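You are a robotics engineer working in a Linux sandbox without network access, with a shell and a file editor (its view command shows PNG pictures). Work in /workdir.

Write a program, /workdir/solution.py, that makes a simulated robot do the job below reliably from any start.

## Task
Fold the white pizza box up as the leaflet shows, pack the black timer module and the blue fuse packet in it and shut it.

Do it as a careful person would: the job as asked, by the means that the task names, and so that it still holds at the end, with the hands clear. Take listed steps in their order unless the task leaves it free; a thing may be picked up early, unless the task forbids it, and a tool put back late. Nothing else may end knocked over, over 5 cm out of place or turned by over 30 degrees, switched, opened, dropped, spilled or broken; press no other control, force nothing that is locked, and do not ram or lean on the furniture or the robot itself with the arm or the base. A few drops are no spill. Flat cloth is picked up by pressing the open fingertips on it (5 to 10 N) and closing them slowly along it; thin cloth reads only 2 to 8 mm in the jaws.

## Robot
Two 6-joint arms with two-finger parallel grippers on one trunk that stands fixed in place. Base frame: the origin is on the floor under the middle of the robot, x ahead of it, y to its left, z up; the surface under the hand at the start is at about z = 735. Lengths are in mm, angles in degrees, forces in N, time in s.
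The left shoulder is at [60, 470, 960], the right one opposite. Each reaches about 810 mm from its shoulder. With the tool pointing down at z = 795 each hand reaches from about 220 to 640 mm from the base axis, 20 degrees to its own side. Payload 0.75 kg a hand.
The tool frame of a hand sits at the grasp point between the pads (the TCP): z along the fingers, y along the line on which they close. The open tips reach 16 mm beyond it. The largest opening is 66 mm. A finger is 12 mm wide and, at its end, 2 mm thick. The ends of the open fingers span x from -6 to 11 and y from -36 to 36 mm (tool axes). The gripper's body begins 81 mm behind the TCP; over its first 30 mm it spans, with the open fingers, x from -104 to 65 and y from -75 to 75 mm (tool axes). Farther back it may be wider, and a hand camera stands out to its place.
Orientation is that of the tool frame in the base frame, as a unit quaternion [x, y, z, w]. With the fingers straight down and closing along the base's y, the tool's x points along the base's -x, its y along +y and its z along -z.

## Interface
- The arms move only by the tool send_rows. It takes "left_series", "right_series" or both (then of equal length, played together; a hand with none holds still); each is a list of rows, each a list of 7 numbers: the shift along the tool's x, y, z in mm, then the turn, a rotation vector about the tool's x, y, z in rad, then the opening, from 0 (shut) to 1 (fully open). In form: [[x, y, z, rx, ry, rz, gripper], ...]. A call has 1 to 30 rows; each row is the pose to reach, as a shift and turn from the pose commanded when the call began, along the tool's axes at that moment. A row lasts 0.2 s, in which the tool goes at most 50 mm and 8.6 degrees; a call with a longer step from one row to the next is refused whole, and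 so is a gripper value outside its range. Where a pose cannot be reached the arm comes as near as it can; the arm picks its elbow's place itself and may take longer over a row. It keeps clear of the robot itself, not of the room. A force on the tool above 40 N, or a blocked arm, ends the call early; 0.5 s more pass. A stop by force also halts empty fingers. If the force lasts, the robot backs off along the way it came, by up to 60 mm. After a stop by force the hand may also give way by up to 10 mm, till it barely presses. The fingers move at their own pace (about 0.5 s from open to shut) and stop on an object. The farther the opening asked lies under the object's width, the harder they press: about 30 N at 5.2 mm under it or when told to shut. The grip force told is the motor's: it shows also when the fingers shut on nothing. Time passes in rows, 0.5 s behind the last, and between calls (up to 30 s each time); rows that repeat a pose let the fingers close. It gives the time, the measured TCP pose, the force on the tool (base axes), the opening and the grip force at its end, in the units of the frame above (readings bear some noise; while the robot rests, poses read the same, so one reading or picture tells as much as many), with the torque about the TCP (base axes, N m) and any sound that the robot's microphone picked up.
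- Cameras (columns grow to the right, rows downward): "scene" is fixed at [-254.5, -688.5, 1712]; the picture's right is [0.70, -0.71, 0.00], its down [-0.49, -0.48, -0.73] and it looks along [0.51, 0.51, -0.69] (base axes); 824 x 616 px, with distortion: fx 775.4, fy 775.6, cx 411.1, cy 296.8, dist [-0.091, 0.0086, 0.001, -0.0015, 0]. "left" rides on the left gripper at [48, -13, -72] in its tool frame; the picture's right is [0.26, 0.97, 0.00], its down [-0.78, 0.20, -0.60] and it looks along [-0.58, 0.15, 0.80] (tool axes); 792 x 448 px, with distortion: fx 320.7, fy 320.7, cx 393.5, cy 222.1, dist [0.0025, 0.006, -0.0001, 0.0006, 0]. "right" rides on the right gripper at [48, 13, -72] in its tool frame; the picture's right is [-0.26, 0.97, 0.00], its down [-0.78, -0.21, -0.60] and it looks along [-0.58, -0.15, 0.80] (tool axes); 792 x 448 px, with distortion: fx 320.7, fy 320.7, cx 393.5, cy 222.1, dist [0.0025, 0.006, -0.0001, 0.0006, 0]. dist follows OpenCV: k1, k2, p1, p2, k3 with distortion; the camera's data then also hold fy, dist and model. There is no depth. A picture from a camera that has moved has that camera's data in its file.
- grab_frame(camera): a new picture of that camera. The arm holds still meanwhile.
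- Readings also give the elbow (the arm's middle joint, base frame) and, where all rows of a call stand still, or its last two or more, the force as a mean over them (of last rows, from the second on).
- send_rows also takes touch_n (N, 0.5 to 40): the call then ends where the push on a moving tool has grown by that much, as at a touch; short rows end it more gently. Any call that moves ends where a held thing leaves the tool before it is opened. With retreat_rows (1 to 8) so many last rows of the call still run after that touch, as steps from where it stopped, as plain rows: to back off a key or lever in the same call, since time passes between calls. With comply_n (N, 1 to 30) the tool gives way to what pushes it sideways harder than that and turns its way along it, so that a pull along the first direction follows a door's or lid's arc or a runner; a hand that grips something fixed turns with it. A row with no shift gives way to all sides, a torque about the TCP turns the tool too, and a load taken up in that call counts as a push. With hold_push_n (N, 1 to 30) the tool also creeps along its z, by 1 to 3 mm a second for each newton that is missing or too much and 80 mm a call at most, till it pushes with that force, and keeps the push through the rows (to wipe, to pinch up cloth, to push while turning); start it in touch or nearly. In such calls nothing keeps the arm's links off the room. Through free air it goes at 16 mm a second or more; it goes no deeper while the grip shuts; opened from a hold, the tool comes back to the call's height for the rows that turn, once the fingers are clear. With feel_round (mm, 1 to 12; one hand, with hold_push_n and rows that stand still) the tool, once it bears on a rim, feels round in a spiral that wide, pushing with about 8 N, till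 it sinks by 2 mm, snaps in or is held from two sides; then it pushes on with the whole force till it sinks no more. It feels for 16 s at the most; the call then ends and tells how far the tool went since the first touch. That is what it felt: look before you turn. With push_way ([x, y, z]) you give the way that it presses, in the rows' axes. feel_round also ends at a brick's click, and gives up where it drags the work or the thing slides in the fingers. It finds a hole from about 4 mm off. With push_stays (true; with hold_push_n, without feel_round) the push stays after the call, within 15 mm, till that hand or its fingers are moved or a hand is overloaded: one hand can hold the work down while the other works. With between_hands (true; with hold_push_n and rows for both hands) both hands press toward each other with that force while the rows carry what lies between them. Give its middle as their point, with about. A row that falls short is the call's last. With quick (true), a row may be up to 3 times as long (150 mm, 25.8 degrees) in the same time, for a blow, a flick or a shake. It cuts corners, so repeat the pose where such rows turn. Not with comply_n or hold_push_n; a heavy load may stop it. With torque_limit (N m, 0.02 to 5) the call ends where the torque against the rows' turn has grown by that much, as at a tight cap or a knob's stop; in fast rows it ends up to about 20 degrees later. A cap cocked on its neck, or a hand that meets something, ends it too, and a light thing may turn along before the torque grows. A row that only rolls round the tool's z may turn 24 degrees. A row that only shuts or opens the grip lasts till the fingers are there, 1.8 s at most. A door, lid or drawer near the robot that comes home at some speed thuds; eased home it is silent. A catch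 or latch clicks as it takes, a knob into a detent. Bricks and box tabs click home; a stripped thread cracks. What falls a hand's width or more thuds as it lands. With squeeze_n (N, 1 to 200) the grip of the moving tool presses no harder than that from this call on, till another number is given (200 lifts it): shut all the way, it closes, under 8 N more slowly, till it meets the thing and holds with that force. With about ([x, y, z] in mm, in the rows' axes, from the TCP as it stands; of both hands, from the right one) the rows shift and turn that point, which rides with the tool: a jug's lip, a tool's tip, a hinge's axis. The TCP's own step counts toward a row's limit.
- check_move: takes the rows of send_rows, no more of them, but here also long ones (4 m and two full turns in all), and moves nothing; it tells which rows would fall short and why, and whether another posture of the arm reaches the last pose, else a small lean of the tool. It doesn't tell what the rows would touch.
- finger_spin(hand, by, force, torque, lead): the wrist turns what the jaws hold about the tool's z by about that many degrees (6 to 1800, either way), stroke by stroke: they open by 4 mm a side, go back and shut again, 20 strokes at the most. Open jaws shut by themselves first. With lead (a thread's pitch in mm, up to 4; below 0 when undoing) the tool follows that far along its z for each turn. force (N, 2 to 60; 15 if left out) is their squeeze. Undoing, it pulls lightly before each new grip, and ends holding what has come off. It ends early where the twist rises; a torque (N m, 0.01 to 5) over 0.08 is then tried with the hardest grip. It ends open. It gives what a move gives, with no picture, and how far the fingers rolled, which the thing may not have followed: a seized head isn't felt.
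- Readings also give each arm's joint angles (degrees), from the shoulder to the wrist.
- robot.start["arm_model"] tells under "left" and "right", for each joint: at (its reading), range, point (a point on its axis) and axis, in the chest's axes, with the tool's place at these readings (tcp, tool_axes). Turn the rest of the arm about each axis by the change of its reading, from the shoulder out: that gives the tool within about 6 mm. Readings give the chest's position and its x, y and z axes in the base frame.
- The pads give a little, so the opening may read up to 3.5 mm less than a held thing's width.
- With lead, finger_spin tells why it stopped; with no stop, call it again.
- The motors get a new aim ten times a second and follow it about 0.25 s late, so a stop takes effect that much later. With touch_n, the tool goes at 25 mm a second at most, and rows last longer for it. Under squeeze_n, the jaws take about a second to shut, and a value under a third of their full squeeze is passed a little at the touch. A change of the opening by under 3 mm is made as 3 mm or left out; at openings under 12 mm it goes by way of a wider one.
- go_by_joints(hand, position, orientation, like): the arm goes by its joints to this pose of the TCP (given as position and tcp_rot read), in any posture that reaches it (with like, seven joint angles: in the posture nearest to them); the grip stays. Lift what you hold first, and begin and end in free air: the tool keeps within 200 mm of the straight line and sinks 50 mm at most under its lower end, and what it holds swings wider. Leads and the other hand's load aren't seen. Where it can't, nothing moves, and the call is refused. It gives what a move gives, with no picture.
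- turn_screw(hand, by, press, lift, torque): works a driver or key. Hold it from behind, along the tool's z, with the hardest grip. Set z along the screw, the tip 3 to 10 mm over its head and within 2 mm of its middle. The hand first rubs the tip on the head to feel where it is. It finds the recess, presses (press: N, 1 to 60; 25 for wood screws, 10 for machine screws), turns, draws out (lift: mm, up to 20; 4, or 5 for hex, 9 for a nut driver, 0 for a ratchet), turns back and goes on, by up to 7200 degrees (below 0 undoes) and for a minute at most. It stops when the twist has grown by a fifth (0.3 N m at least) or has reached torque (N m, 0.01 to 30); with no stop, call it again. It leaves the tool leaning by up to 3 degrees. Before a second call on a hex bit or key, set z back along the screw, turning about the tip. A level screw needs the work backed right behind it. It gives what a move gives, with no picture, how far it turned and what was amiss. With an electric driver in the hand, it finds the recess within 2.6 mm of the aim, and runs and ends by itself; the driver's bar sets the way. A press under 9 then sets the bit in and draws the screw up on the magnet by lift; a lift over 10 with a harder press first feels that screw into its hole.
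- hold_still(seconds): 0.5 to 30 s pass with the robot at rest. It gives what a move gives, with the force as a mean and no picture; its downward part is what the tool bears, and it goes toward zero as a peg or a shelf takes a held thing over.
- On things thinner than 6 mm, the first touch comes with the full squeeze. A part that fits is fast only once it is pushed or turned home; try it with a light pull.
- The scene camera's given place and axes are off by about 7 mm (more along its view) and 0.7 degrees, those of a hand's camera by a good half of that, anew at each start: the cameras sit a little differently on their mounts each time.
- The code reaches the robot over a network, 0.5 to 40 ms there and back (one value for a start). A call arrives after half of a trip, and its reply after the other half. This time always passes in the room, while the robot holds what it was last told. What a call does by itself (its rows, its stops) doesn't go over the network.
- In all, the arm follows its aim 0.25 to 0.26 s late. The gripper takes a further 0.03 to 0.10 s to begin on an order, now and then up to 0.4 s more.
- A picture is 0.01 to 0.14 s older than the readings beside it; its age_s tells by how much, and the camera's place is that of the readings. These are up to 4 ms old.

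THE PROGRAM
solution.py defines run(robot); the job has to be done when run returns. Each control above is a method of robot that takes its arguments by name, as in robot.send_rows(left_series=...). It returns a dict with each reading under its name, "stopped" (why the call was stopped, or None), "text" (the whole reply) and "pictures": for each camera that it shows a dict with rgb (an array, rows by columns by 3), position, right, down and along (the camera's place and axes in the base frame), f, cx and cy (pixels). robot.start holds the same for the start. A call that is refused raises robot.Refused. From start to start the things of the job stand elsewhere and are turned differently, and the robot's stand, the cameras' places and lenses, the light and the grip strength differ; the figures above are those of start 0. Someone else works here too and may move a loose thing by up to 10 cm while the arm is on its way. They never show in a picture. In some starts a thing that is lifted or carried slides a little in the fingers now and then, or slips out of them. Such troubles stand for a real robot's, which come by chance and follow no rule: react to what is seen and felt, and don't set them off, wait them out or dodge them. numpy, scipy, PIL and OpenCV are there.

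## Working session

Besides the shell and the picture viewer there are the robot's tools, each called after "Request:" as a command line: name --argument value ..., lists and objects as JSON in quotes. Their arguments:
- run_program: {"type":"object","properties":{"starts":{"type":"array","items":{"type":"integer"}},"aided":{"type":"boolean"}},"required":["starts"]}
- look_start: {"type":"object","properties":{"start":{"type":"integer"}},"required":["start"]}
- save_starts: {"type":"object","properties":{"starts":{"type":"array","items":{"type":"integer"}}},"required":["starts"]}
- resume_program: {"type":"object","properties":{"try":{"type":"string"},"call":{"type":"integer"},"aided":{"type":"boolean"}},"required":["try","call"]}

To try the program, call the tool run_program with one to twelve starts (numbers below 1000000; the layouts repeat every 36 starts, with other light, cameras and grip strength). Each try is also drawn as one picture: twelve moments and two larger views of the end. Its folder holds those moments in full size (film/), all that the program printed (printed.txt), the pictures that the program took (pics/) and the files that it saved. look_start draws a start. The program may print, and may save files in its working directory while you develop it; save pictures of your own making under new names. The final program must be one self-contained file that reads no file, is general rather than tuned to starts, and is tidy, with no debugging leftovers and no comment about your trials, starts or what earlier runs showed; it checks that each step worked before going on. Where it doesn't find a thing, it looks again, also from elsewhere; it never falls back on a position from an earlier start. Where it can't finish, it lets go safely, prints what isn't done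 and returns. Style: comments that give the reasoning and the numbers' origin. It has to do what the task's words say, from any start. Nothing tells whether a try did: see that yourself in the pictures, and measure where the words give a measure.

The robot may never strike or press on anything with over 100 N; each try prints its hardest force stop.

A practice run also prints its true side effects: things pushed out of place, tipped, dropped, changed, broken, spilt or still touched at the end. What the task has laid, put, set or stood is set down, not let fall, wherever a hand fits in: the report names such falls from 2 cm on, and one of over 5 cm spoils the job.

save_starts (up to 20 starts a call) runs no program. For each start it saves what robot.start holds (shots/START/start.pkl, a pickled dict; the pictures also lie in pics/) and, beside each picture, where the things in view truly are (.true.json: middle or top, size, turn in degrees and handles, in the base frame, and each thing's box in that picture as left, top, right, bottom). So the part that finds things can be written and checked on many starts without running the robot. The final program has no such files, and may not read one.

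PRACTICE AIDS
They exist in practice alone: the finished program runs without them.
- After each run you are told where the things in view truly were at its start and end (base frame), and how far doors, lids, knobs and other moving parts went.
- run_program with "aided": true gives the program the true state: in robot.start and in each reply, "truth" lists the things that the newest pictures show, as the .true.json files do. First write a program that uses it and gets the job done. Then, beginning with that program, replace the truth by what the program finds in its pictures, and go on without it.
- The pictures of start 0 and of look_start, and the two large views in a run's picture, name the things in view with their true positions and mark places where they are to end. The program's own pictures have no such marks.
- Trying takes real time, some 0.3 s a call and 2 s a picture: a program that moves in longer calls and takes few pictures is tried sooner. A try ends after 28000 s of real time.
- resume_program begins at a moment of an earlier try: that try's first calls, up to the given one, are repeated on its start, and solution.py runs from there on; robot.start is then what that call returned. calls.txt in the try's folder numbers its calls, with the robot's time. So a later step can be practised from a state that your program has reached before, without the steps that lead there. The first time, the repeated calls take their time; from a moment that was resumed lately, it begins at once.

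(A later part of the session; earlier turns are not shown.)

```bash
cd /workdir && cat src/a_math.py src/b_arm.py
```

```text
"""Fold the pizza box as the leaflet shows, pack the timer and the fuse packet, and shut it.

The hand cameras are first calibrated, together with the arms, on the flat blank. From then on the
program repeats one cycle: look, fit a hinged model of the box to the pictures, take the first step
of the leaflet that is still missing, slide the box to where both arms reach it, and do that step.
Lengths are in mm, angles in degrees, forces in N. The box's own axes are u (across), v (from the
front wall toward the lid) and h (up from the table).
"""
import re
from contextlib import suppress
from itertools import product

import cv2
import numpy as np
from scipy.ndimage import distance_transform_edt, map_coordinates, maximum_filter1d
from scipy.optimize import least_squares
from scipy.sparse import coo_matrix
from scipy.sparse.csgraph import dijkstra
from scipy.spatial.distance import cdist
from scipy.spatial.transform import Rotation

X, Y, Z = np.eye(3)
TABLE = 735.
norm = np.linalg.norm


class Trouble(Exception):
    """A move or a look did not go as planned."""


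def unit(v):
    return v / norm(v, axis=-1, keepdims=True)


def sind(a):
    return np.sin(np.radians(a))


def cosd(a):
    return np.cos(np.radians(a))


def atand(y, x):
    return np.degrees(np.arctan2(y, x))


def wrap(a):
    return (a + 180) % 360 - 180


def rmat(degrees):
    """Matrix of a rotation vector given in degrees."""
    return Rotation.from_rotvec(np.radians(degrees)).as_matrix()


def rvec(R):
    return np.degrees(Rotation.from_matrix(R).as_rotvec())


def Ry(a):
    return rmat(np.multiply.outer(a, Y))


def Rz(a):
    return rmat(np.multiply.outer(a, Z))


def frame(z, y):
    """Tool axes with the fingers along z that close as nearly along y as they can."""
    z = unit(z)
    y = unit(y - z * (y @ z))
    return np.column_stack([np.cross(y, z), y, z])


def leaning(way, tilt, y):
    """Tool axes with the fingers pointing down and, by `tilt`, along the level direction `way`."""
    return frame(way * sind(tilt) - Z * cosd(tilt), y)


def steps(start, end, size):
    """Evenly spaced values after `start` up to `end`, no more than `size` apart."""
    return np.linspace(start, end, int(abs(end - start) / size) + 2)[1:]


# ---------------------------------------------------------------- the arms
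# Link lengths and joint ranges are those of robot.start["arm_model"]; its third joint is fixed.
SHOULDER = {'left': np.array([60., 470, 960]), 'right': np.array([60., -470, 960])}
SIGN = {'left': -1, 'right': 1}
UPPER_ARM, FOREARM, HAND = np.array([59.5, 0, 300]), 300., 200.
LIMITS = np.array([[-170, -100, 6, -170, 0, -170], [170, 68, 174, 170, 120, 170]])
REACH = 588.    # shoulder to wrist; nearer to the full 605 the arm can no longer press
# The hand cameras' places and axes in the tool frame, as the pictures' own data give them.
MOUNT = {'left': (np.array([48.15, -12.8, -72.4]), rmat([-31.17, -24.01, 72.39])),
         'right': (np.array([48.2, 12.83, -73.5]), rmat([-25.67, -33.43, 100.87]))}
GIVE = np.array([.8, .25, .3, 1., .8, 3.])    # degrees that each joint yields per N m
OPEN = 66.
AMPLE = 25.    # more room than this is no better


def finger(side, width=OPEN):
    """Middle of the end of a finger's inner face, in the tool frame."""
    return np.array([3.25, side * width / 2, 15.9])


TIP = finger(0)


def low_corner(R):
    """Where the shut fingertips, 10 by 3 mm at their end, touch a level surface."""
    corners = TIP + np.array([[x, y, 0] for x in (-5, 5) for y in (-1.5, 1.5)])
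    height = corners @ R[2]
    return corners[height < height.min() + .2].mean(0)


def chain(hand, q):
    """Tool position and axes for six joint angles, and each joint's axis and a point on it."""
    s, shoulder = SIGN[hand], SHOULDER[hand]
    waist, lift, bend, roll, pitch, spin = rmat(np.array([s * Z, Y, Y, s * Z, Y, s * Z]) * q[:, None])
    elbow = shoulder + waist @ lift @ UPPER_ARM
    fore = waist @ lift @ bend
    wrist = elbow + FOREARM * fore[:, 2]
    R = fore @ roll @ pitch @ spin
    axes = np.array([s * Z, waist[:, 1], waist[:, 1], s * fore[:, 2], (fore @ roll)[:, 1], s * R[:, 2]])
    return wrist + HAND * R[:, 2], R, axes, np.array([shoulder, shoulder, elbow, wrist, wrist, wrist])


def solve(hand, p, R):
    """Elbow-up joint angles for any array of tool poses, and the reach that each needs."""
    d = p - HAND * R[..., 2] - SHOULDER[hand]
    reach, upper, kink = norm(d, axis=-1), norm(UPPER_ARM), atand(UPPER_ARM[0], UPPER_ARM[2])
    span = np.clip(reach, 50, upper + FOREARM - .5)
    waist = atand(d[..., 1], d[..., 0])
    lift = atand(np.hypot(d[..., 0], d[..., 1]), d[..., 2]) - kink
    lift -= np.degrees(np.arccos((upper ** 2 + span ** 2 - FOREARM ** 2) / (2 * upper * span)))
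    bend = 180 + kink - np.degrees(np.arccos((upper ** 2 + FOREARM ** 2 - span ** 2) / (2 * upper * FOREARM)))
    cw, sw, cp, sp = (f(a)[..., None] for a in (waist, lift + bend) for f in (cosd, sind))
    out = cw * R[..., 0, :] + sw * R[..., 1, :]
    mx, my, mz = cp * out - sp * R[..., 2, :], cw * R[..., 1, :] - sw * R[..., 0, :], sp * out + cp * R[..., 2, :]
    roll, spin = atand(my[..., 2], mx[..., 2]), atand(mz[..., 1], -mz[..., 0])
    pitch = np.degrees(np.arccos(np.clip(mz[..., 2], -1, 1)))
    s = SIGN[hand]
    return np.stack([s * waist, lift, bend, s * roll, pitch, s * spin], -1), reach


def joint_room(hand, p, R):
    """How far, in mm or degrees, each of an array of strokes stays inside reach and joint ranges,
    less a little for a wrist that has to turn far."""
    q, reach = solve(hand, p, R)
    q = np.unwrap(q, period=360, axis=-2)
    room = np.minimum(REACH - reach, np.minimum(q - LIMITS[0], LIMITS[1] - q).min(-1) - 8).min(-1)
    return np.minimum(room, AMPLE) - (np.abs(q[..., 3]) / 20 + np.abs(q[..., 5]) / 50).mean(-1)


# Balls (x, y, z, radius; tool frame) that cover the gripper's rail, motor, camera and wrist,
# and one finger, whose y counts from its inner face.
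BODY = np.array([(x, y, -93, 20) for x in (-17, 17) for y in (-58, -29, 0, 29, 58)] + [
    (-82, 0, -120, 30), (-45, 0, -130, 22), (50, 0, -77, 22), (0, 0, -130, 30), (0, 0, -168, 32), (0, 0, -200, 36)], float)
FINGER = np.array([(0, 12, -55, 24), (1, 6, -28, 16), (2, 3, -8, 11)], float)


def hand_balls(p, R, width):
    fingers = FINGER + [0, width / 2, 0, 0]
    balls = np.vstack([BODY, fingers, fingers * [1, -1, 1, 1]])
    balls[:, :3] = p + balls[:, :3] @ R.T
    return balls


def gaps(A, B):
    """Least distance between each of the sets of balls A and each of the sets B."""
    a, b = A.reshape(-1, 4), B.reshape(-1, 4)
    return (cdist(a[:, :3], b[:, :3]) - a[:, 3:] - b[:, 3]).reshape(*A.shape[:2], *B.shape[:2]).min((1, 3), initial=99)


class Pose:
    """Put the tool's point `at` on `point`, with these axes and this opening, and push with `load`."""

    def __init__(self, point, R, at=TIP, width=0., load=np.zeros(3)):
        self.point, self.R, self.at, self.width, self.load = point, R, at, width, load
        self.p = point - R @ at

    def but(self, shift=0., **changes):
        given = dict(point=self.point + shift, R=self.R, at=self.at, width=self.width, load=self.load)
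        return Pose(**{**given, **changes})

    def slack(self, shift=0., **changes):
        return self.but(shift, load=np.zeros(3), **changes)

    def balls(self):
        return hand_balls(self.p, self.R, self.width)


class Arm:
    """One arm, commanded in true poses.

    The readings are off by fixed errors, held in `cal`: six joint offsets, the camera mount's shift
    and turn, and the shoulder's shift and tilt.
    """

    def __init__(self, bot, hand):
        self.bot, self.hand, self.cal = bot, hand, np.zeros(17)
        self.forget()

    def read(self, name):
        return np.array(self.bot.reply[f'{self.hand}_{name}'], float)

    @property
    def q(self):
        return np.delete(self.read('joint angles'), 2)

    @property
    def width(self):
        return float(self.read('grip_width'))

    def tool(self, q=None, cal=None):
        """True position and axes of the tool at these joint readings."""
        q, cal = self.q if q is None else q, self.cal if cal is None else cal
        p, R = chain(self.hand, q + cal[:6])[:2]
        tilt, shoulder = rmat([*cal[15:], 0]), SHOULDER[self.hand]
        return shoulder + cal[12:15] + tilt @ (p - shoulder), tilt @ R

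    def camera(self, q=None, cal=None):
        cal = self.cal if cal is None else cal
        (p, R), (place, axes) = self.tool(q, cal), MOUNT[self.hand]
        return p + R @ (place + cal[6:9]), R @ rmat(cal[9:12]) @ axes

    def balls(self, poses):
        """For each pose, balls that cover the hand and the front half of the forearm."""
        out = []
        for pose in poses:
            elbow, wrist = chain(self.hand, self.joints_for(pose))[3][2:4]
            out.append(np.vstack([pose.balls(), [[*(wrist + (elbow - wrist) * t), 36] for t in (.15, .3, .45)]]))
        return np.array(out)

    def point(self, at=TIP):
        p, R = self.tool()
        return p + R @ at

    def joints_for(self, pose, like=None):
        tilt, shoulder = rmat([*self.cal[15:], 0]), SHOULDER[self.hand]
        q = solve(self.hand, shoulder + tilt.T @ (pose.p - self.cal[12:15] - shoulder), tilt.T @ pose.R)[0] - self.cal[:6]
        if like is None:
            return q
        wrists = like + wrap(np.array([q, q * [1, 1, 1, 1, -1, 1] + [0, 0, 0, 180, -2 * self.cal[4], 180]]) - like)
        return wrists[np.abs(wrists - like).sum(1).argmin()]

    def aim(self, q, pose):
        """Joint aims that bring the soft arm to q under its weight and load, and each joint's friction lag.

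        The factors are degrees per metre of lever, fitted to the readings of moves through free air.
        """
        p, R, axes, points = chain(self.hand, q)

        def lever(x):
            return np.cross(axes, (x - points) / 1000)
        elbow, wrist, hand = (-lever(x)[:, 2] for x in (points[2], points[3], points[3] + R @ [-25, 0, 100]))
        sag = elbow * [0, 1.44, 0, 0, 0, 0] + wrist * [0, -.2, 1.05, 0, 0, 0] + hand * [0, 2, 1, 6.2, 3.3, 0]
        lag = np.array([.25, .18 + 1.15 * abs(hand[1]), .5, .16, .18, .33])
        return q - sag + GIVE * (lever(p + R @ pose.at) @ pose.load), lag

    def forget(self):
        """Take the arm's present pose as its goal."""
        self.goal = Pose(self.point(), self.tool()[1], TIP, self.width)
        self.last_aim = self.aim(self.q, self.goal)[0]
        self.heading, self.trim = np.zeros(6), np.zeros(6)
        self.sent = chain(self.hand, self.last_aim)[:2]

    def commands(self, poses):
        """The poses to command, in the frame of the readings; each joint is led by its friction lag."""
        out, q = [(*self.sent, self.goal.width)], self.q
        for pose in poses:
            q = self.joints_for(pose, q)
            aim, lag = self.aim(q, pose)
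            self.heading = np.clip(self.heading + (aim - self.last_aim) / .08, -1, 1)
            self.last_aim, self.goal = aim, pose
            out.append((*chain(self.hand, aim + lag * self.heading + self.trim)[:2], pose.width))
        return out

    def rows(self, commands):
        (p0, R0), self.sent = self.sent, commands[-1][:2]
        return [[*(R0.T @ (p - p0)).tolist(), *np.radians(rvec(R0.T @ R)).tolist(), float(np.clip(width / OPEN, 0, 1))]
                for p, R, width in commands]

    def settle(self):
        """Nudge the joints that friction has left short, till the point is within 1 mm of its goal."""
        for _ in range(3):
            if norm(self.point(self.goal.at) - self.goal.point) < 1:
                return
            error = self.joints_for(self.goal, self.q) - self.q
            off = np.abs(error) > .09
            self.trim += np.where(off & (np.sign(error) * self.heading > .9), np.clip(error, -.5, .5), 0)
            self.heading = np.where(off, np.sign(error), self.heading)
            Path(self).wait(1).play()


class Path(list):
    """Poses for one arm, one for each row of 0.2 s."""

    def __init__(self, arm):
        super().__init__()
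        self.arm = arm

    @property
    def end(self):
        return self[-1] if self else self.arm.goal

    def through(self, poses):
        self.extend(poses)
        return self

    def wait(self, rows):
        return self.through([self.end] * rows)

    def to(self, pose, rows=None):
        """Straight to a pose, by default at 25 mm and 5.5 degrees a row."""
        start = self.end
        a, turn = start.p + start.R @ pose.at, rvec(start.R.T @ pose.R)
        rows = rows or 1 + int(max(norm(pose.point - a) / 25, norm(turn) / 5.5))
        return self.through(Pose(a + (pose.point - a) * t, start.R @ rmat(turn * t), pose.at, pose.width,
                                 start.load + (pose.load - start.load) * t) for t in np.arange(1, rows + 1) / rows)

    def by(self, shift, rows=None, **changes):
        return self.to(self.end.slack(shift, **changes), rows)

    def relax(self):
        return self.by(0, 2)

    def over(self, pose, height):
        """Up to `height`, across by the joints, and down. The wrist turns at the end of the way that is
        nearer to the arm's own side, where it has room."""
        arm = self.arm
        arm.trim[:] = 0
        a, b = (x.slack(Z * max(0, TABLE + height - (x.p + x.R @ TIP)[2])) for x in (self.end, pose))
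        if a.p[2] > self.end.p[2] + 1:
            self.to(a)
        q0, q1 = arm.joints_for(a, arm.q), arm.joints_for(b)
        early = (a.p[1] - b.p[1]) * SIGN[arm.hand] < 0
        rows = 1 + int(max(norm(b.p - a.p) / 36, np.abs(q1 - q0)[3:].max() / 5.5))
        for t in np.arange(1, rows + 1) / rows:
            wrist = min(1, t / .75) if early else max(0, (t - .25) / .75)
            p, R = arm.tool(q0 + (q1 - q0) * np.repeat([t, wrist], 3))
            self.append(Pose(p + Z * max(0, a.p[2] + (b.p[2] - a.p[2]) * t - p[2]), R, np.zeros(3), pose.width))
        return self.to(pose.slack())

    def play(self, *others, **options):
        self.arm.bot.play([path for path in (self, *others) if path], **options)


class Bot:
    ROWS = 30    # the most that one call takes

    def __init__(self, robot):
        self.robot, self.reply, self.heard, self.laden = robot, dict(robot.start), '', False
        self.arms = self.left, self.right = Arm(self, 'left'), Arm(self, 'right')
        self.restate()

    def other(self, arm):
        return self.right if arm is self.left else self.left

    def call(self, control, **arguments):
        try:
            reply = getattr(self.robot, control)(**arguments)
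        except self.robot.Refused as refusal:
            raise Trouble(f'{control} was refused: {refusal}')
        self.reply.update(reply)
        self.heard += str(reply.get('heard', ''))
        return reply

    def hold(self, seconds):
        self.call('hold_still', seconds=seconds)

    def restate(self):
        """Rows count from the commanded pose, which is unknown at the start and after a stop, so set it anew."""
        for arm in self.arms:
            try:
                self.call('go_by_joints', hand=arm.hand, position=arm.sent[0].tolist(),
                          orientation=Rotation.from_matrix(arm.sent[1]).as_quat().tolist(),
                          like=np.insert(arm.q, 2, 0).tolist())
            except Trouble:
                arm.sent = arm.read('position'), Rotation.from_quat(arm.read('tcp_rot')).as_matrix()

    def spacing(self, paths):
        """Distance between the arms for each pose of the left one and each of the right one."""
        own = {path.arm: path for path in paths}
        return gaps(*(arm.balls([arm.goal, *own.get(arm, ())]) for arm in self.arms))

    def travel(self, goals, height):
        """Take arms to their goals. The robot's own check lets the hands touch, so where they would pass
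        within 20 mm one of them waits, or both go round by their own sides."""
        options = []
        for wide in (0, 60, 130):
            paths = [Path(arm) for arm in self.arms]
            for arm, path in zip(self.arms, paths):
                if arm in goals and wide:
                    side, lift = -SIGN[arm.hand] * wide * Y, max(0, TABLE + height - path.end.point[2])
                    path.by(Z * lift).by(side).over(goals[arm].slack(side + Z * max(0, TABLE + height - goals[arm].point[2])), height)
                if arm in goals:
                    path.over(goals[arm], height)
            spacing, rows = self.spacing(paths), np.arange(sum(map(len, paths)) + 1)
            for waits in ((0, 0), (7, 0), (0, 7), (len(paths[1]), 0), (0, len(paths[0]))):
                least = spacing[tuple(np.clip(rows - wait, 0, len(path)) for wait, path in zip(waits, paths))].min()
                options.append((least, [Path(path.arm).wait(wait).through(path).wait(1) for wait, path in zip(waits, paths) if path]))
                if least > min(20, spacing[0, 0] - 1, spacing[-1, -1] - 1):
                    return self.play(options[-1][1])
        self.play(max(options, key=lambda option: option[0])[1])

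    def keep_apart(self, paths):
        """The hands themselves touch when the balls that cover them are 2 mm apart or less."""
        spacing = self.spacing(paths)
        return spacing[tuple(np.minimum(np.arange(max(spacing.shape)), n - 1) for n in spacing.shape)].min() >= min(3, spacing[0, 0] - 1)

    def play(self, paths, **options):
        """Play paths together, with rows split where they would exceed the robot's 50 mm or 8.6 degrees."""
        if not self.keep_apart(paths):
            raise Trouble('the arms would touch')
        length = max(map(len, paths), default=0)
        coarse = {path.arm: path.arm.commands(path.wait(length - len(path))) for path in paths}
        fine = {arm: [] for arm in coarse}
        for i in range(length):
            moves = {arm: (c[i + 1][0] - c[i][0], rvec(c[i][1].T @ c[i + 1][1])) for arm, c in coarse.items()}
            parts = 1 + int(max(max(norm(shift) / 46, norm(turn) / 8) for shift, turn in moves.values()))
            for arm, (shift, turn) in moves.items():
                (p, R, _), width = coarse[arm][i], coarse[arm][i + 1][2]
                fine[arm] += [(p + shift * t, R @ rmat(turn * t), width) for t in np.arange(1, parts + 1) / parts]
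        done, length = 0, max(map(len, fine.values()), default=0)
        while done < length:
            series = {f'{arm.hand}_series': arm.rows(commands[done:done + self.ROWS]) for arm, commands in fine.items()}
            reply = self.call('send_rows', **series, **options)
            faults = [text for key, text in reply.items() if 'out of reach' in key or key == 'stopped' and text]
            if not faults:
                done += self.ROWS
            elif len(faults) == 1 and 'left the tool' in faults[0] and not self.laden:
                # Card that slides off a finger stops the call too; whatever matters is checked by the caller.
                done += min(int(re.search(r'row (\d+)', faults[0])[1]), length - done)
                for arm, commands in fine.items():
                    arm.sent = commands[done - 1][:2]
                self.restate()
            else:
                for arm in self.arms:
                    arm.forget()
                self.restate()
                raise Trouble(faults[0])
```

```bash
cd /workdir && cat src/c_box.py src/d_vision.py
```

```text
# ---------------------------------------------------------------- the box
def both_halves(points):
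    return points + [(-u, v) for u, v in points[::-1]]


# The flat blank in (u, v), measured in close pictures. For each panel: the panel that it hangs on,
# the middle of that crease, the direction from the crease to the free edge, and the outline.
CARD = 3.
PANELS = {
    'base': (None, (0, 0), (0, 0), both_halves([(91.5, -61.5), (91.5, 61.5)])),
    'front': ('base', (0, -61.5), (0, -1), both_halves([(92.8, -104.5), (92.8, -61.5)])),
    'top': ('front', (0, -104.5), (0, -1), both_halves([(88.9, -111.3), (88.9, -104.5)])),
    'inner': ('top', (0, -111.3), (0, -1), both_halves(
        [(33, -152.3), (34, -155.3), (67, -155.3), (68, -152.3), (85.4, -152.3), (88.5, -111.3)])),
    'back': ('base', (0, 61.5), (0, 1), both_halves([(91.45, 61.5), (91.45, 104.7)])),
    'lid': ('back', (0, 104.7), (0, 1), both_halves([(87.9, 104.7), (87.9, 217.7)])),
    'flap': ('lid', (0, 217.7), (0, 1), both_halves([(82.3, 217.7), (70.8, 252.2)]))}
PANELS.update({
    name + tag: (parent, (s * crease[0], crease[1]), (s * way[0], way[1]), [(s * u, v) for u, v in outline][::s])
    for s, tag in ((-1, '-'), (1, '+')) for name, parent, crease, way, outline in (
        ('side', 'base', (91.5, 0), (1, 0), [(91.5, -58.4), (134.3, -58.4), (134.3, 58.4), (91.5, 58.4)]),
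        ('front ear', 'side' + tag, (113.3, -58.2), (0, -1),
         [(94.5, -114.1), (122.3, -114.1), (132.2, -94), (132.2, -58.2), (94.5, -58.2)]),
        ('back ear', 'side' + tag, (113.3, 58.2), (0, 1),
         [(94.5, 58.2), (132.3, 58.2), (132.3, 88.5), (122.5, 108.4), (94.5, 108.4)]),
        ('wing', 'lid', (86.9, 173), (1, 0),
         [(86.9, 110.3), (94, 111.5), (100.6, 116.2), (109.3, 126.3), (116.3, 137.9), (121.9, 149.5),
          (121.9, 197.3), (86.9, 211.2)]))})
SLOTS = [[(u, -52.8), (u + 36.6, -52.8), (u + 36.6, -57.45), (u, -57.45)] for u in (-68.5, 31.9)]
NAMES = list(PANELS)
PARENT = [NAMES.index(parent) if parent else -1 for parent, *_ in PANELS.values()]
CREASE = np.array([[*panel[1], 0.] for panel in PANELS.values()])
AXIS = np.array([[way[1], -way[0], 0.] for _, _, way, _ in PANELS.values()])
WALL = 46.    # height of the rolled front wall
ROLLED = {'front': 89., 'top': 83., 'inner': 96.}    # its creases once the tabs are in the slots
SHUT = {'back': 87., 'lid': 94., 'flap': 86.}    # the lid's once the flap is tucked in behind it


def family(i):
    """A panel and all those that it hangs on."""
    return [i] + family(PARENT[i]) if i >= 0 else []


CARRIES = np.array([[j in family(i) for i in range(len(NAMES))] for j in range(len(NAMES))])


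def covers(name, point, margin=0.):
    return cv2.pointPolygonTest(np.float32(PANELS[name][3]), (float(point[0]), float(point[1])), True) > -margin


def panel_points():
    """Points about 10 mm apart all over the card, and the panel of each."""
    found = []
    for i, name in enumerate(NAMES):
        low, high = np.min(PANELS[name][3], 0), np.max(PANELS[name][3], 0)
        grid = product(*(np.linspace(a, b, int((b - a) / 11) + 2) for a, b in zip(low, high)))
        found += [(u, v, 0, i) for u, v in grid if covers(name, (u, v), 2)]
    return np.array(found)[:, :3], np.array(found)[:, 3].astype(int)


POINTS, POINT_PANEL = panel_points()


class Box:
    """Where the base lies (x, y, yaw) and how far each crease is folded."""

    def __init__(self, place=(0, 0, 0), angles=()):
        self.place = np.array(place, float)
        self.angle = {**dict.fromkeys(NAMES, 0.), **dict(angles)}
        self.R, self.origin = Rz(self.place[2]), np.array([*self.place[:2], 0])
        self.U, self.V = self.R.T[:2]

    def but(self, angles=(), place=None):
        return Box(self.place if place is None else place, {**self.angle, **dict(angles)})

    def total(self, *names):
        return sum(self.angle[name] for name in names)

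    @property
    def rolled(self):
        """Let go without being latched, the front wall springs back to about 52 degrees."""
        return self.angle['front'] > 78 and self.total(*ROLLED) > 240

    @property
    def shut(self):
        """Let go without being tucked in, back wall and lid spring back to about 50 degrees each."""
        return self.rolled and self.angle['back'] > 72 and self.total('back', 'lid') > 160

    def locked(self):
        """The angles that the latched front wall and the tucked flap leave no choice in."""
        walls = {name + tag: 89.5 for name in ('side', 'front ear') for tag in '-+'}
        return {**ROLLED, **walls, **{name: SHUT[name] for name in ('back', 'flap') if self.shut}} if self.rolled else {}

    def at(self, u, v, h=0.):
        return self.origin + self.R @ [u, v, TABLE + h]

    def local(self, point):
        return (point - self.at(0, 0)) @ self.R

    def placed(self, pose):
        """A pose worked out for a box at the origin, carried over to this one."""
        return pose.but(point=self.origin + self.R @ pose.point, R=self.R @ pose.R, load=self.R @ pose.load)

    def frames(self):
        """For every panel the turn and shift that take (u, v, 0) of the blank to its middle plane."""
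        R, t = rmat(AXIS * np.array([self.angle[name] for name in NAMES])[:, None]), np.zeros((len(NAMES), 3))
        R[0], t[0] = self.R, self.at(0, 0, CARD / 2)
        for i, parent in list(enumerate(PARENT))[1:]:
            R[i] = R[parent] @ R[i]
            t[i] = t[parent] + (R[parent] - R[i]) @ CREASE[i]
        return R, t

    def on(self, name, u, v, side=0):
        """A point of a panel, on its inner face (side 1) or outer face (-1), and the panel's axes."""
        R, t = (part[NAMES.index(name)] for part in self.frames())
        return t + R @ [u, v, side * CARD / 2], R

    def crease(self, name):
        """Middle of a crease, the way its panel points when unfolded, and the panel's depth."""
        parent, crease, way, outline = PANELS[name]
        point, R = self.on(parent, *crease)
        return point, R @ [*way, 0], ((np.array(outline) - crease) @ way).max()

    def points(self):
        R, t = self.frames()
        return t[POINT_PANEL] + np.einsum('nij,nj->ni', R[POINT_PANEL], POINTS)

    def standing(self):
        """Small balls that cover whatever stands up from the table."""
        points = self.points()
        return np.insert(points[points[:, 2] > TABLE + 8], 3, 3., axis=1)


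# ---------------------------------------------------------------- seeing the box
class View:
    """A picture, with the camera's position p and axes R (right, down, along)."""

    def __init__(self, picture, p=None, R=None):
        self.picture, self.rgb = picture, np.float32(picture['rgb'])
        self.p = np.array(picture['position'], float) if p is None else p
        self.R = np.column_stack([picture[axis] for axis in ('right', 'down', 'along')]) if R is None else R
        grey = cv2.GaussianBlur(self.rgb.mean(2), (0, 0), .6)
        self.white = max(np.percentile(grey, 98), 150)
        # Logarithms, so that an edge counts the same in shadow. Brown cut edges are darkest in blue.
        self.bright, self.blue = np.log(grey + 8), np.log(cv2.GaussianBlur(self.rgb[..., 2], (0, 0), .6) + 8)
        # The robot is black and, unlike a cut edge or a slot, broad.
        robot = cv2.morphologyEx(np.uint8(grey < .3 * self.white), cv2.MORPH_OPEN, np.ones((9, 9), np.uint8))
        self.clear = 1 - cv2.dilate(robot, np.ones((11, 11), np.uint8))

    def project(self, points):
        x, y, depth = np.moveaxis((points - self.p) @ self.R, -1, 0)
        x, y = (np.clip(c / np.maximum(depth, 1), -1.6, 1.6) for c in (x, y))
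        (k1, k2, p1, p2, k3), r2, lens = self.picture['dist'], x * x + y * y, self.picture
        radial = 1 + r2 * (k1 + r2 * (k2 + r2 * k3))
        return np.stack([lens['f'] * (x * radial + 2 * p1 * x * y + p2 * (r2 + 2 * x * x)) + lens['cx'],
                         lens['fy'] * (y * radial + 2 * p2 * x * y + p1 * (r2 + 2 * y * y)) + lens['cy']], -1)

    def sees(self, pixels):
        return sample(self.clear, pixels, 0, 'constant') > 0


def sample(image, pixels, order=1, mode='nearest'):
    return map_coordinates(image, [pixels[..., 1], pixels[..., 0]], order=order, mode=mode)


def outline_points():
    """Points 6 mm apart along all outlines: panel, (u, v, 0), outward direction, and the panel whose
    crease runs there (-1 on a cut edge)."""
    found = []
    for i, ring in [*enumerate(panel[3] for panel in PANELS.values()), *((0, slot) for slot in SLOTS)]:
        joined = [j for j in range(len(NAMES)) if i == PARENT[j] or j == PARENT[i]] if ring not in SLOTS else []
        for a, b in zip(np.array(ring), np.roll(ring, -1, 0)):
            out, count = unit(np.array([b[1] - a[1], a[0] - b[0]])), int(norm(b - a) / 6)
            for point in (a + (b - a) * (k + .5) / count for k in range(count)):
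                crease = max((max(i, j) for j in joined if covers(NAMES[j], point + out)), default=-1)
                found.append((i, *point, 0, *out, 0, crease))
    found = np.array(found)
    return found[:, 0].astype(int), found[:, 1:4], found[:, 4:7], found[:, 7].astype(int)


EDGE_PANEL, EDGE_POINT, EDGE_OUT, EDGE_CREASE = outline_points()
CORNER = np.array([-140, -160])    # (u, v) of the first cell of the 1 mm masks of the panels
MASKS = np.array([cv2.fillPoly(np.zeros((420, 281), np.uint8), [np.int32(np.round(panel[3] - CORNER))], 1)
                  for panel in PANELS.values()], bool)


def card_on_ray(eye, points, R, t):
    """For every panel and point: how far behind the point the line of sight meets that panel (nan: nowhere)."""
    eyes, rays = np.einsum('pi,pij->pj', eye - t, R), unit(points - eye) @ R
    far = -eyes[:, 2:] / np.where(np.abs(rays[..., 2]) < 1e-6, 1e-6, rays[..., 2])
    cell = np.clip(eyes[:, None, :2] + far[..., None] * rays[..., :2] - CORNER + .5, 0, [280, 419]).astype(int)
    met = MASKS[np.arange(len(R))[:, None], cell[..., 1], cell[..., 0]]
    return np.where(met, far - norm(points - eye, axis=1), np.nan)


class Edges:
    """The edges that a view should show of a box, and how the picture answers across each of them.

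    A face that looks up is lit, so its border is a step from bright to darker. Of a steep panel the
    cut edge itself is seen, as a dark line.
    """

    def __init__(self, view, box, reach, panels=None):
        pick = np.arange(len(EDGE_PANEL)) if panels is None else np.flatnonzero(panels[EDGE_PANEL])
        (R, t), panel, crease = box.frames(), EDGE_PANEL[pick], EDGE_CREASE[pick]
        middle = t[panel] + np.einsum('nij,nj->ni', R[panel], EDGE_POINT[pick])
        out, inner, eye = np.einsum('nij,nj->ni', R[panel], EDGE_OUT[pick]), R[panel, :, 2], unit(view.p - middle)
        facing, cut = (eye * inner).sum(1), (eye * out).sum(1)
        face = inner * np.sign(facing)[:, None]
        step = (face[:, 2] > .45) & (np.abs(facing) > .3)
        # Creases are rounded, so their outer edge lies short of the corner.
        points = middle + CARD / 2 * np.where(crease[:, None] >= 0, .7 * (face + out), face * step[:, None])
        ridge = (facing < 0) & (face[:, 2] > .8) & (np.array([box.angle[name] for name in NAMES])[crease] > 60)
        other = np.arange(len(NAMES))[:, None] != panel
        ahead, beyond = (np.where(other, card_on_ray(view.p, points + out * d, R, t), np.nan) for d in (-1, 3.5))
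        pixel, scale = view.project(points), view.picture['f'] / norm(view.p - points, axis=1)
        along = view.project(points + np.cross(inner, out)) - pixel
        good = view.sees(pixel) & (norm(along, axis=1) > .4 * scale) & ~(ahead < -3).any(0) & ~(beyond < -5).any(0)
        good &= np.where(crease >= 0, ridge, np.where(step, np.isnan(beyond).all(0) | (cut > .6), cut > .4))
        self.view, self.panel, self.points = view, panel[good], points[good]
        self.pixel, along, step = pixel[good], along[good], step[good]
        across = unit(along[:, ::-1] * [1, -1])
        across *= np.sign(((view.project(self.points + out[good]) - self.pixel) * across).sum(1))[:, None]
        # Pixels that an edge moves across itself for each mm that its point moves along x, y and z.
        self.gain = np.column_stack([((view.project(self.points + d) - self.pixel) * across).sum(1) for d in (X, Y, Z)])
        self.across, self.offsets = across, np.arange(-reach, reach + .1, .5)
        line = self.pixel[:, None] + across[:, None] * self.offsets[:, None]
        half = np.where(step, 1.1, cut[good] * scale[good] * CARD / 2 + 1.3)[:, None, None] * across[:, None]

        def profile(image, rows, side):
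            """Averaged over 6 mm of edge, about the pitch of the flutes that show in a cut."""
            return sum(sample(image, (line + side * half + along[:, None] * d)[rows]) for d in (-2.2, 0, 2.2)) / 3
        contrast = np.zeros(line.shape[:2])
        contrast[step] = profile(view.bright, step, -1) - profile(view.bright, step, 1)
        before, centre, after = (profile(view.blue, ~step, side) for side in (-1, 0, 1))
        contrast[~step] = .7 * np.minimum(before, after) + .15 * (before + after) - centre
        self.answer = np.maximum(contrast, 0) / (np.abs(contrast) + .2) * view.sees(line)

    def peaks(self):
        """Strength and exact offset of the local maxima of the answers."""
        a, b, c = self.answer[:, :-2], self.answer[:, 1:-1], self.answer[:, 2:]
        strength = np.where((b > a) & (b >= c), np.maximum(b - .2, 0), 0)
        return strength, self.offsets[1:-1] + np.clip(.25 * (c - a) / np.maximum(2 * b - a - c, 1e-6), -.25, .25)

    def confirmed(self):
        """Which edges the picture shows within about a pixel of where they should be."""
        strength, offset = self.peaks()
        return ((strength > .12) & (np.abs(offset) < 1.3)).any(1)

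    def by_box(self, box):
        """Pixels that each edge moves per mm or degree of x, y, yaw and each crease."""
        R, t = box.frames()
        axes, hinges = np.einsum('pij,pj->pi', R, AXIS), t + np.einsum('pij,pj->pi', R, CREASE)
        axes[0] = Z
        swing = np.radians(np.cross(axes[:, None], self.points - hinges[:, None]))
        return np.column_stack([self.gain[:, :2], ((swing * self.gain).sum(2) * CARRIES[:, self.panel]).T])

    def by_camera(self):
        return -np.column_stack([self.gain, np.radians(np.cross(self.points - self.view.p, self.gain))])


def fit_edges(edges, slopes, prior, spread, widths):
    """The change of parameters that lays the edges on nearby peaks, looked for in narrowing windows,
    and its information matrix. `prior` and `spread` are what is expected of that change."""
    strength, offset = (np.vstack(part) for part in zip(*(e.peaks() for e in edges)))
    change, pull = np.zeros(len(prior)), np.diag(1 / np.square(spread))
    for width in np.repeat(widths, 3):
        weight = strength * np.exp(-.5 * ((offset - (slopes @ change)[:, None]) / width) ** 2)
        total = weight.sum(1) + 1e-9
        trust = slopes.T * total / (total + .1) / max(width, 1) ** 2
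        information = trust @ slopes + pull
        change = np.linalg.solve(information, trust @ ((weight * offset).sum(1) / total) + pull @ prior)
    return change, information


def search_place(views, box, shift, turn, blur, panels=None):
    """The best place for the box on a grid of shifts and turns, forgiving `blur` pixels."""
    edges = [Edges(view, box, 1.2 * shift + 3 * turn, panels) for view in views]
    answer = maximum_filter1d(np.vstack([e.answer for e in edges]), int(4 * blur) + 1, axis=1)
    slopes = np.vstack([e.by_box(box)[:, :3] for e in edges])
    shifts = np.arange(-(shift // (1.5 * blur)), shift // (1.5 * blur) + 1) * 1.5 * blur
    grid = np.array(list(product(shifts, shifts, np.linspace(-turn, turn, 2 * int(turn / blur * 1.5) + 1))))
    scores = np.zeros(len(grid))
    for slope, row in zip(slopes, answer):
        scores += np.interp(grid @ slope, edges[0].offsets, row, 0, 0)
    return box.but(place=box.place + grid[scores.argmax()])


def merit(views, box, panels=None, reach=1.):
    """Edges that are within `reach` pixels of where the box has them count for it, missing ones against it."""
    return sum(np.clip(Edges(view, box, reach, panels).answer.max(1) * 5 - 1.2, -1, 1).sum() for view in views)


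def search_angles(views, box, name, choices, price=.03, reach=1.):
    """The box with each of several sets of angles, those first that the pictures show best.
    Each degree of change has its price in merit."""
    def score(angles):
        change = sum(abs(angle - box.angle[crease]) for crease, angle in angles.items())
        return merit(views, box.but(angles), CARRIES[NAMES.index(name)], reach) - price * change
    return [box.but(angles) for angles in sorted(choices, key=score, reverse=True)]


def search_crease(views, box, name, price):
    angles = np.arange(-10, 93, 2) if name in ('front', 'back', 'lid') else np.arange(-12, 125, 3)
    return search_angles(views, box, name, [{name: a} for a in angles], price)[0]


def refine(views, box, spread, widths, place_spread=(20, 20, 10)):
    """Fit place and creases together; `spread` tells how far each crease may be from where it is."""
    box, spread = box.but(box.locked()), {**spread, **dict.fromkeys(box.locked(), .01)}
    expected = np.array([*box.place, *(box.angle[name] for name in NAMES[1:])])
    state, spread = expected.copy(), [*place_spread, *(spread.get(name, 1.5) for name in NAMES[1:])]
    for window in (widths, (1, .7)):
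        edges = [Edges(view, box, 2 * widths[0] + 2) for view in views]
        state += fit_edges(edges, np.vstack([e.by_box(box) for e in edges]), expected - state, spread, window)[0]
        box = Box(state[:3], zip(NAMES[1:], state[3:]))
    return box


def agreement(views, box):
    """For each panel, how many of its edge points the views confirm and how many they should."""
    edges = [Edges(view, box, 2) for view in views]
    panel, confirmed = np.concatenate([e.panel for e in edges]), np.concatenate([e.confirmed() for e in edges])
    return np.bincount(panel, confirmed, len(NAMES)), np.bincount(panel, minlength=len(NAMES))


def locate_camera(view, box, doubt):
    """Move a view's camera, which may be off by `doubt` mm at the box, till the box fits the picture.
    Returns the information matrix of its shift and turn."""
    found = search_place([view], box, doubt, doubt / 9, 1 + doubt / 20)
    view.p, view.R = box.origin + box.R @ found.R.T @ (view.p - found.origin), box.R @ found.R.T @ view.R
    for widths in ((3 + doubt / 12, 4, 3), (3, 2, 1.4), (1, .7)):
        edges = Edges(view, box, 2 * widths[0] + 2)
        change, information = fit_edges([edges], edges.by_camera(), np.zeros(6), [30] * 3 + [5] * 3, widths)
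        view.p, view.R = view.p + change[:3], rmat(change[3:]) @ view.R
    return information


def fit_front(views, box):
    """The front wall's three creases have to be looked for together: latched, or sprung back part way."""
    curls = ((0, 0), (30, 8), (54, 8), (54, 32), (54, 48), (42, 62))
    loose = [dict(zip(ROLLED, (front, *curl))) for curl in curls for front in range(0, 70, 2)]
    boxes = [box.but(ROLLED), *search_angles(views, box, 'front', loose, reach=1.5)[:4]]
    return max((refine(views, b, dict.fromkeys(ROLLED, 10), (3, 2)) for b in boxes), key=lambda b: merit(views, b))


def fit_lid(views, box):
    """Likewise the back wall and the lid, which show few edges of their own once the wings stand up."""
    loose = [{'back': back, 'lid': lid} for back in range(4, 53, 8) for lid in np.arange(-4, 70, 2.5)]
    boxes = [refine(views, b, {'back': 5, 'lid': 5}, (4, 3, 2)) for b in search_angles(views, box, 'back', loose, reach=2.5)[:5]]
    boxes = [box.but(SHUT), *(search_crease(views, b, 'flap', .1) for b in boxes)]
    return max((refine(views, b, dict.fromkeys(SHUT, 3), (3, 2)) for b in boxes), key=lambda b: merit(views, b))


def fit_creases(views, box, names):
    """Look for these creases over their whole range, and for any other whose panel is not where it was."""
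    for price in (.03, .4):
        if 'top' in names or 'front' in names and box.rolled:
            box, names = fit_front(views, box), set(names) - set(ROLLED)
        if 'back' in names and box.total('wing-', 'wing+') > 140:
            box, names = fit_lid(views, box), set(names) - set(SHUT)
        for name in sorted(set(names) - set(box.locked()), key=NAMES.index):
            box = search_crease(views, box, name, price)
        box = refine(views, box, {**dict.fromkeys(NAMES, 2.5), **dict.fromkeys(names, 6)}, (2.5, 1.6))
        confirmed, expected = agreement(views, box)
        names = {NAMES[j] for i in np.flatnonzero((expected >= 6) & (confirmed < .5 * expected)) for j in family(i)[:-1]}
        if not names:
            break
    return box


def track(views, box, result):
    """The box that the views show, given the last one and the angles that some creases should have now.

    The search spreads out from the last place, since the box may have slipped or been moved.
    """
    shifts = np.array(list(product(range(-110, 111, 55), range(-110, 111, 55), (0, -22, 22))))
    shifts, found = shifts[np.argsort(norm(shifts * [1, 1, 2], axis=1))], []

    def share(candidate):
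        confirmed, expected = (n.sum() for n in agreement(views, candidate))
        return confirmed / max(expected, 50)
    for group in (shifts[:1], shifts[1:19], shifts[19:]):
        guesses = [refine(views, search_place(views, box.but(angles, box.place + shift), 36, 13, 2.5), dict.fromkeys(result, 8), (4, 3, 2))
                   for shift in group for angles in ([result, {}] if result else [{}])]
        for guess in sorted(guesses, key=share, reverse=True)[:2]:
            found.append(fit_creases(views, guess, result))
        if max(map(share, found)) > .75:
            break
    best = max(found, key=lambda candidate: merit(views, candidate))
    return best.but(place=(*best.place[:2], wrap(best.place[2]))) if share(best) > .6 else None
```

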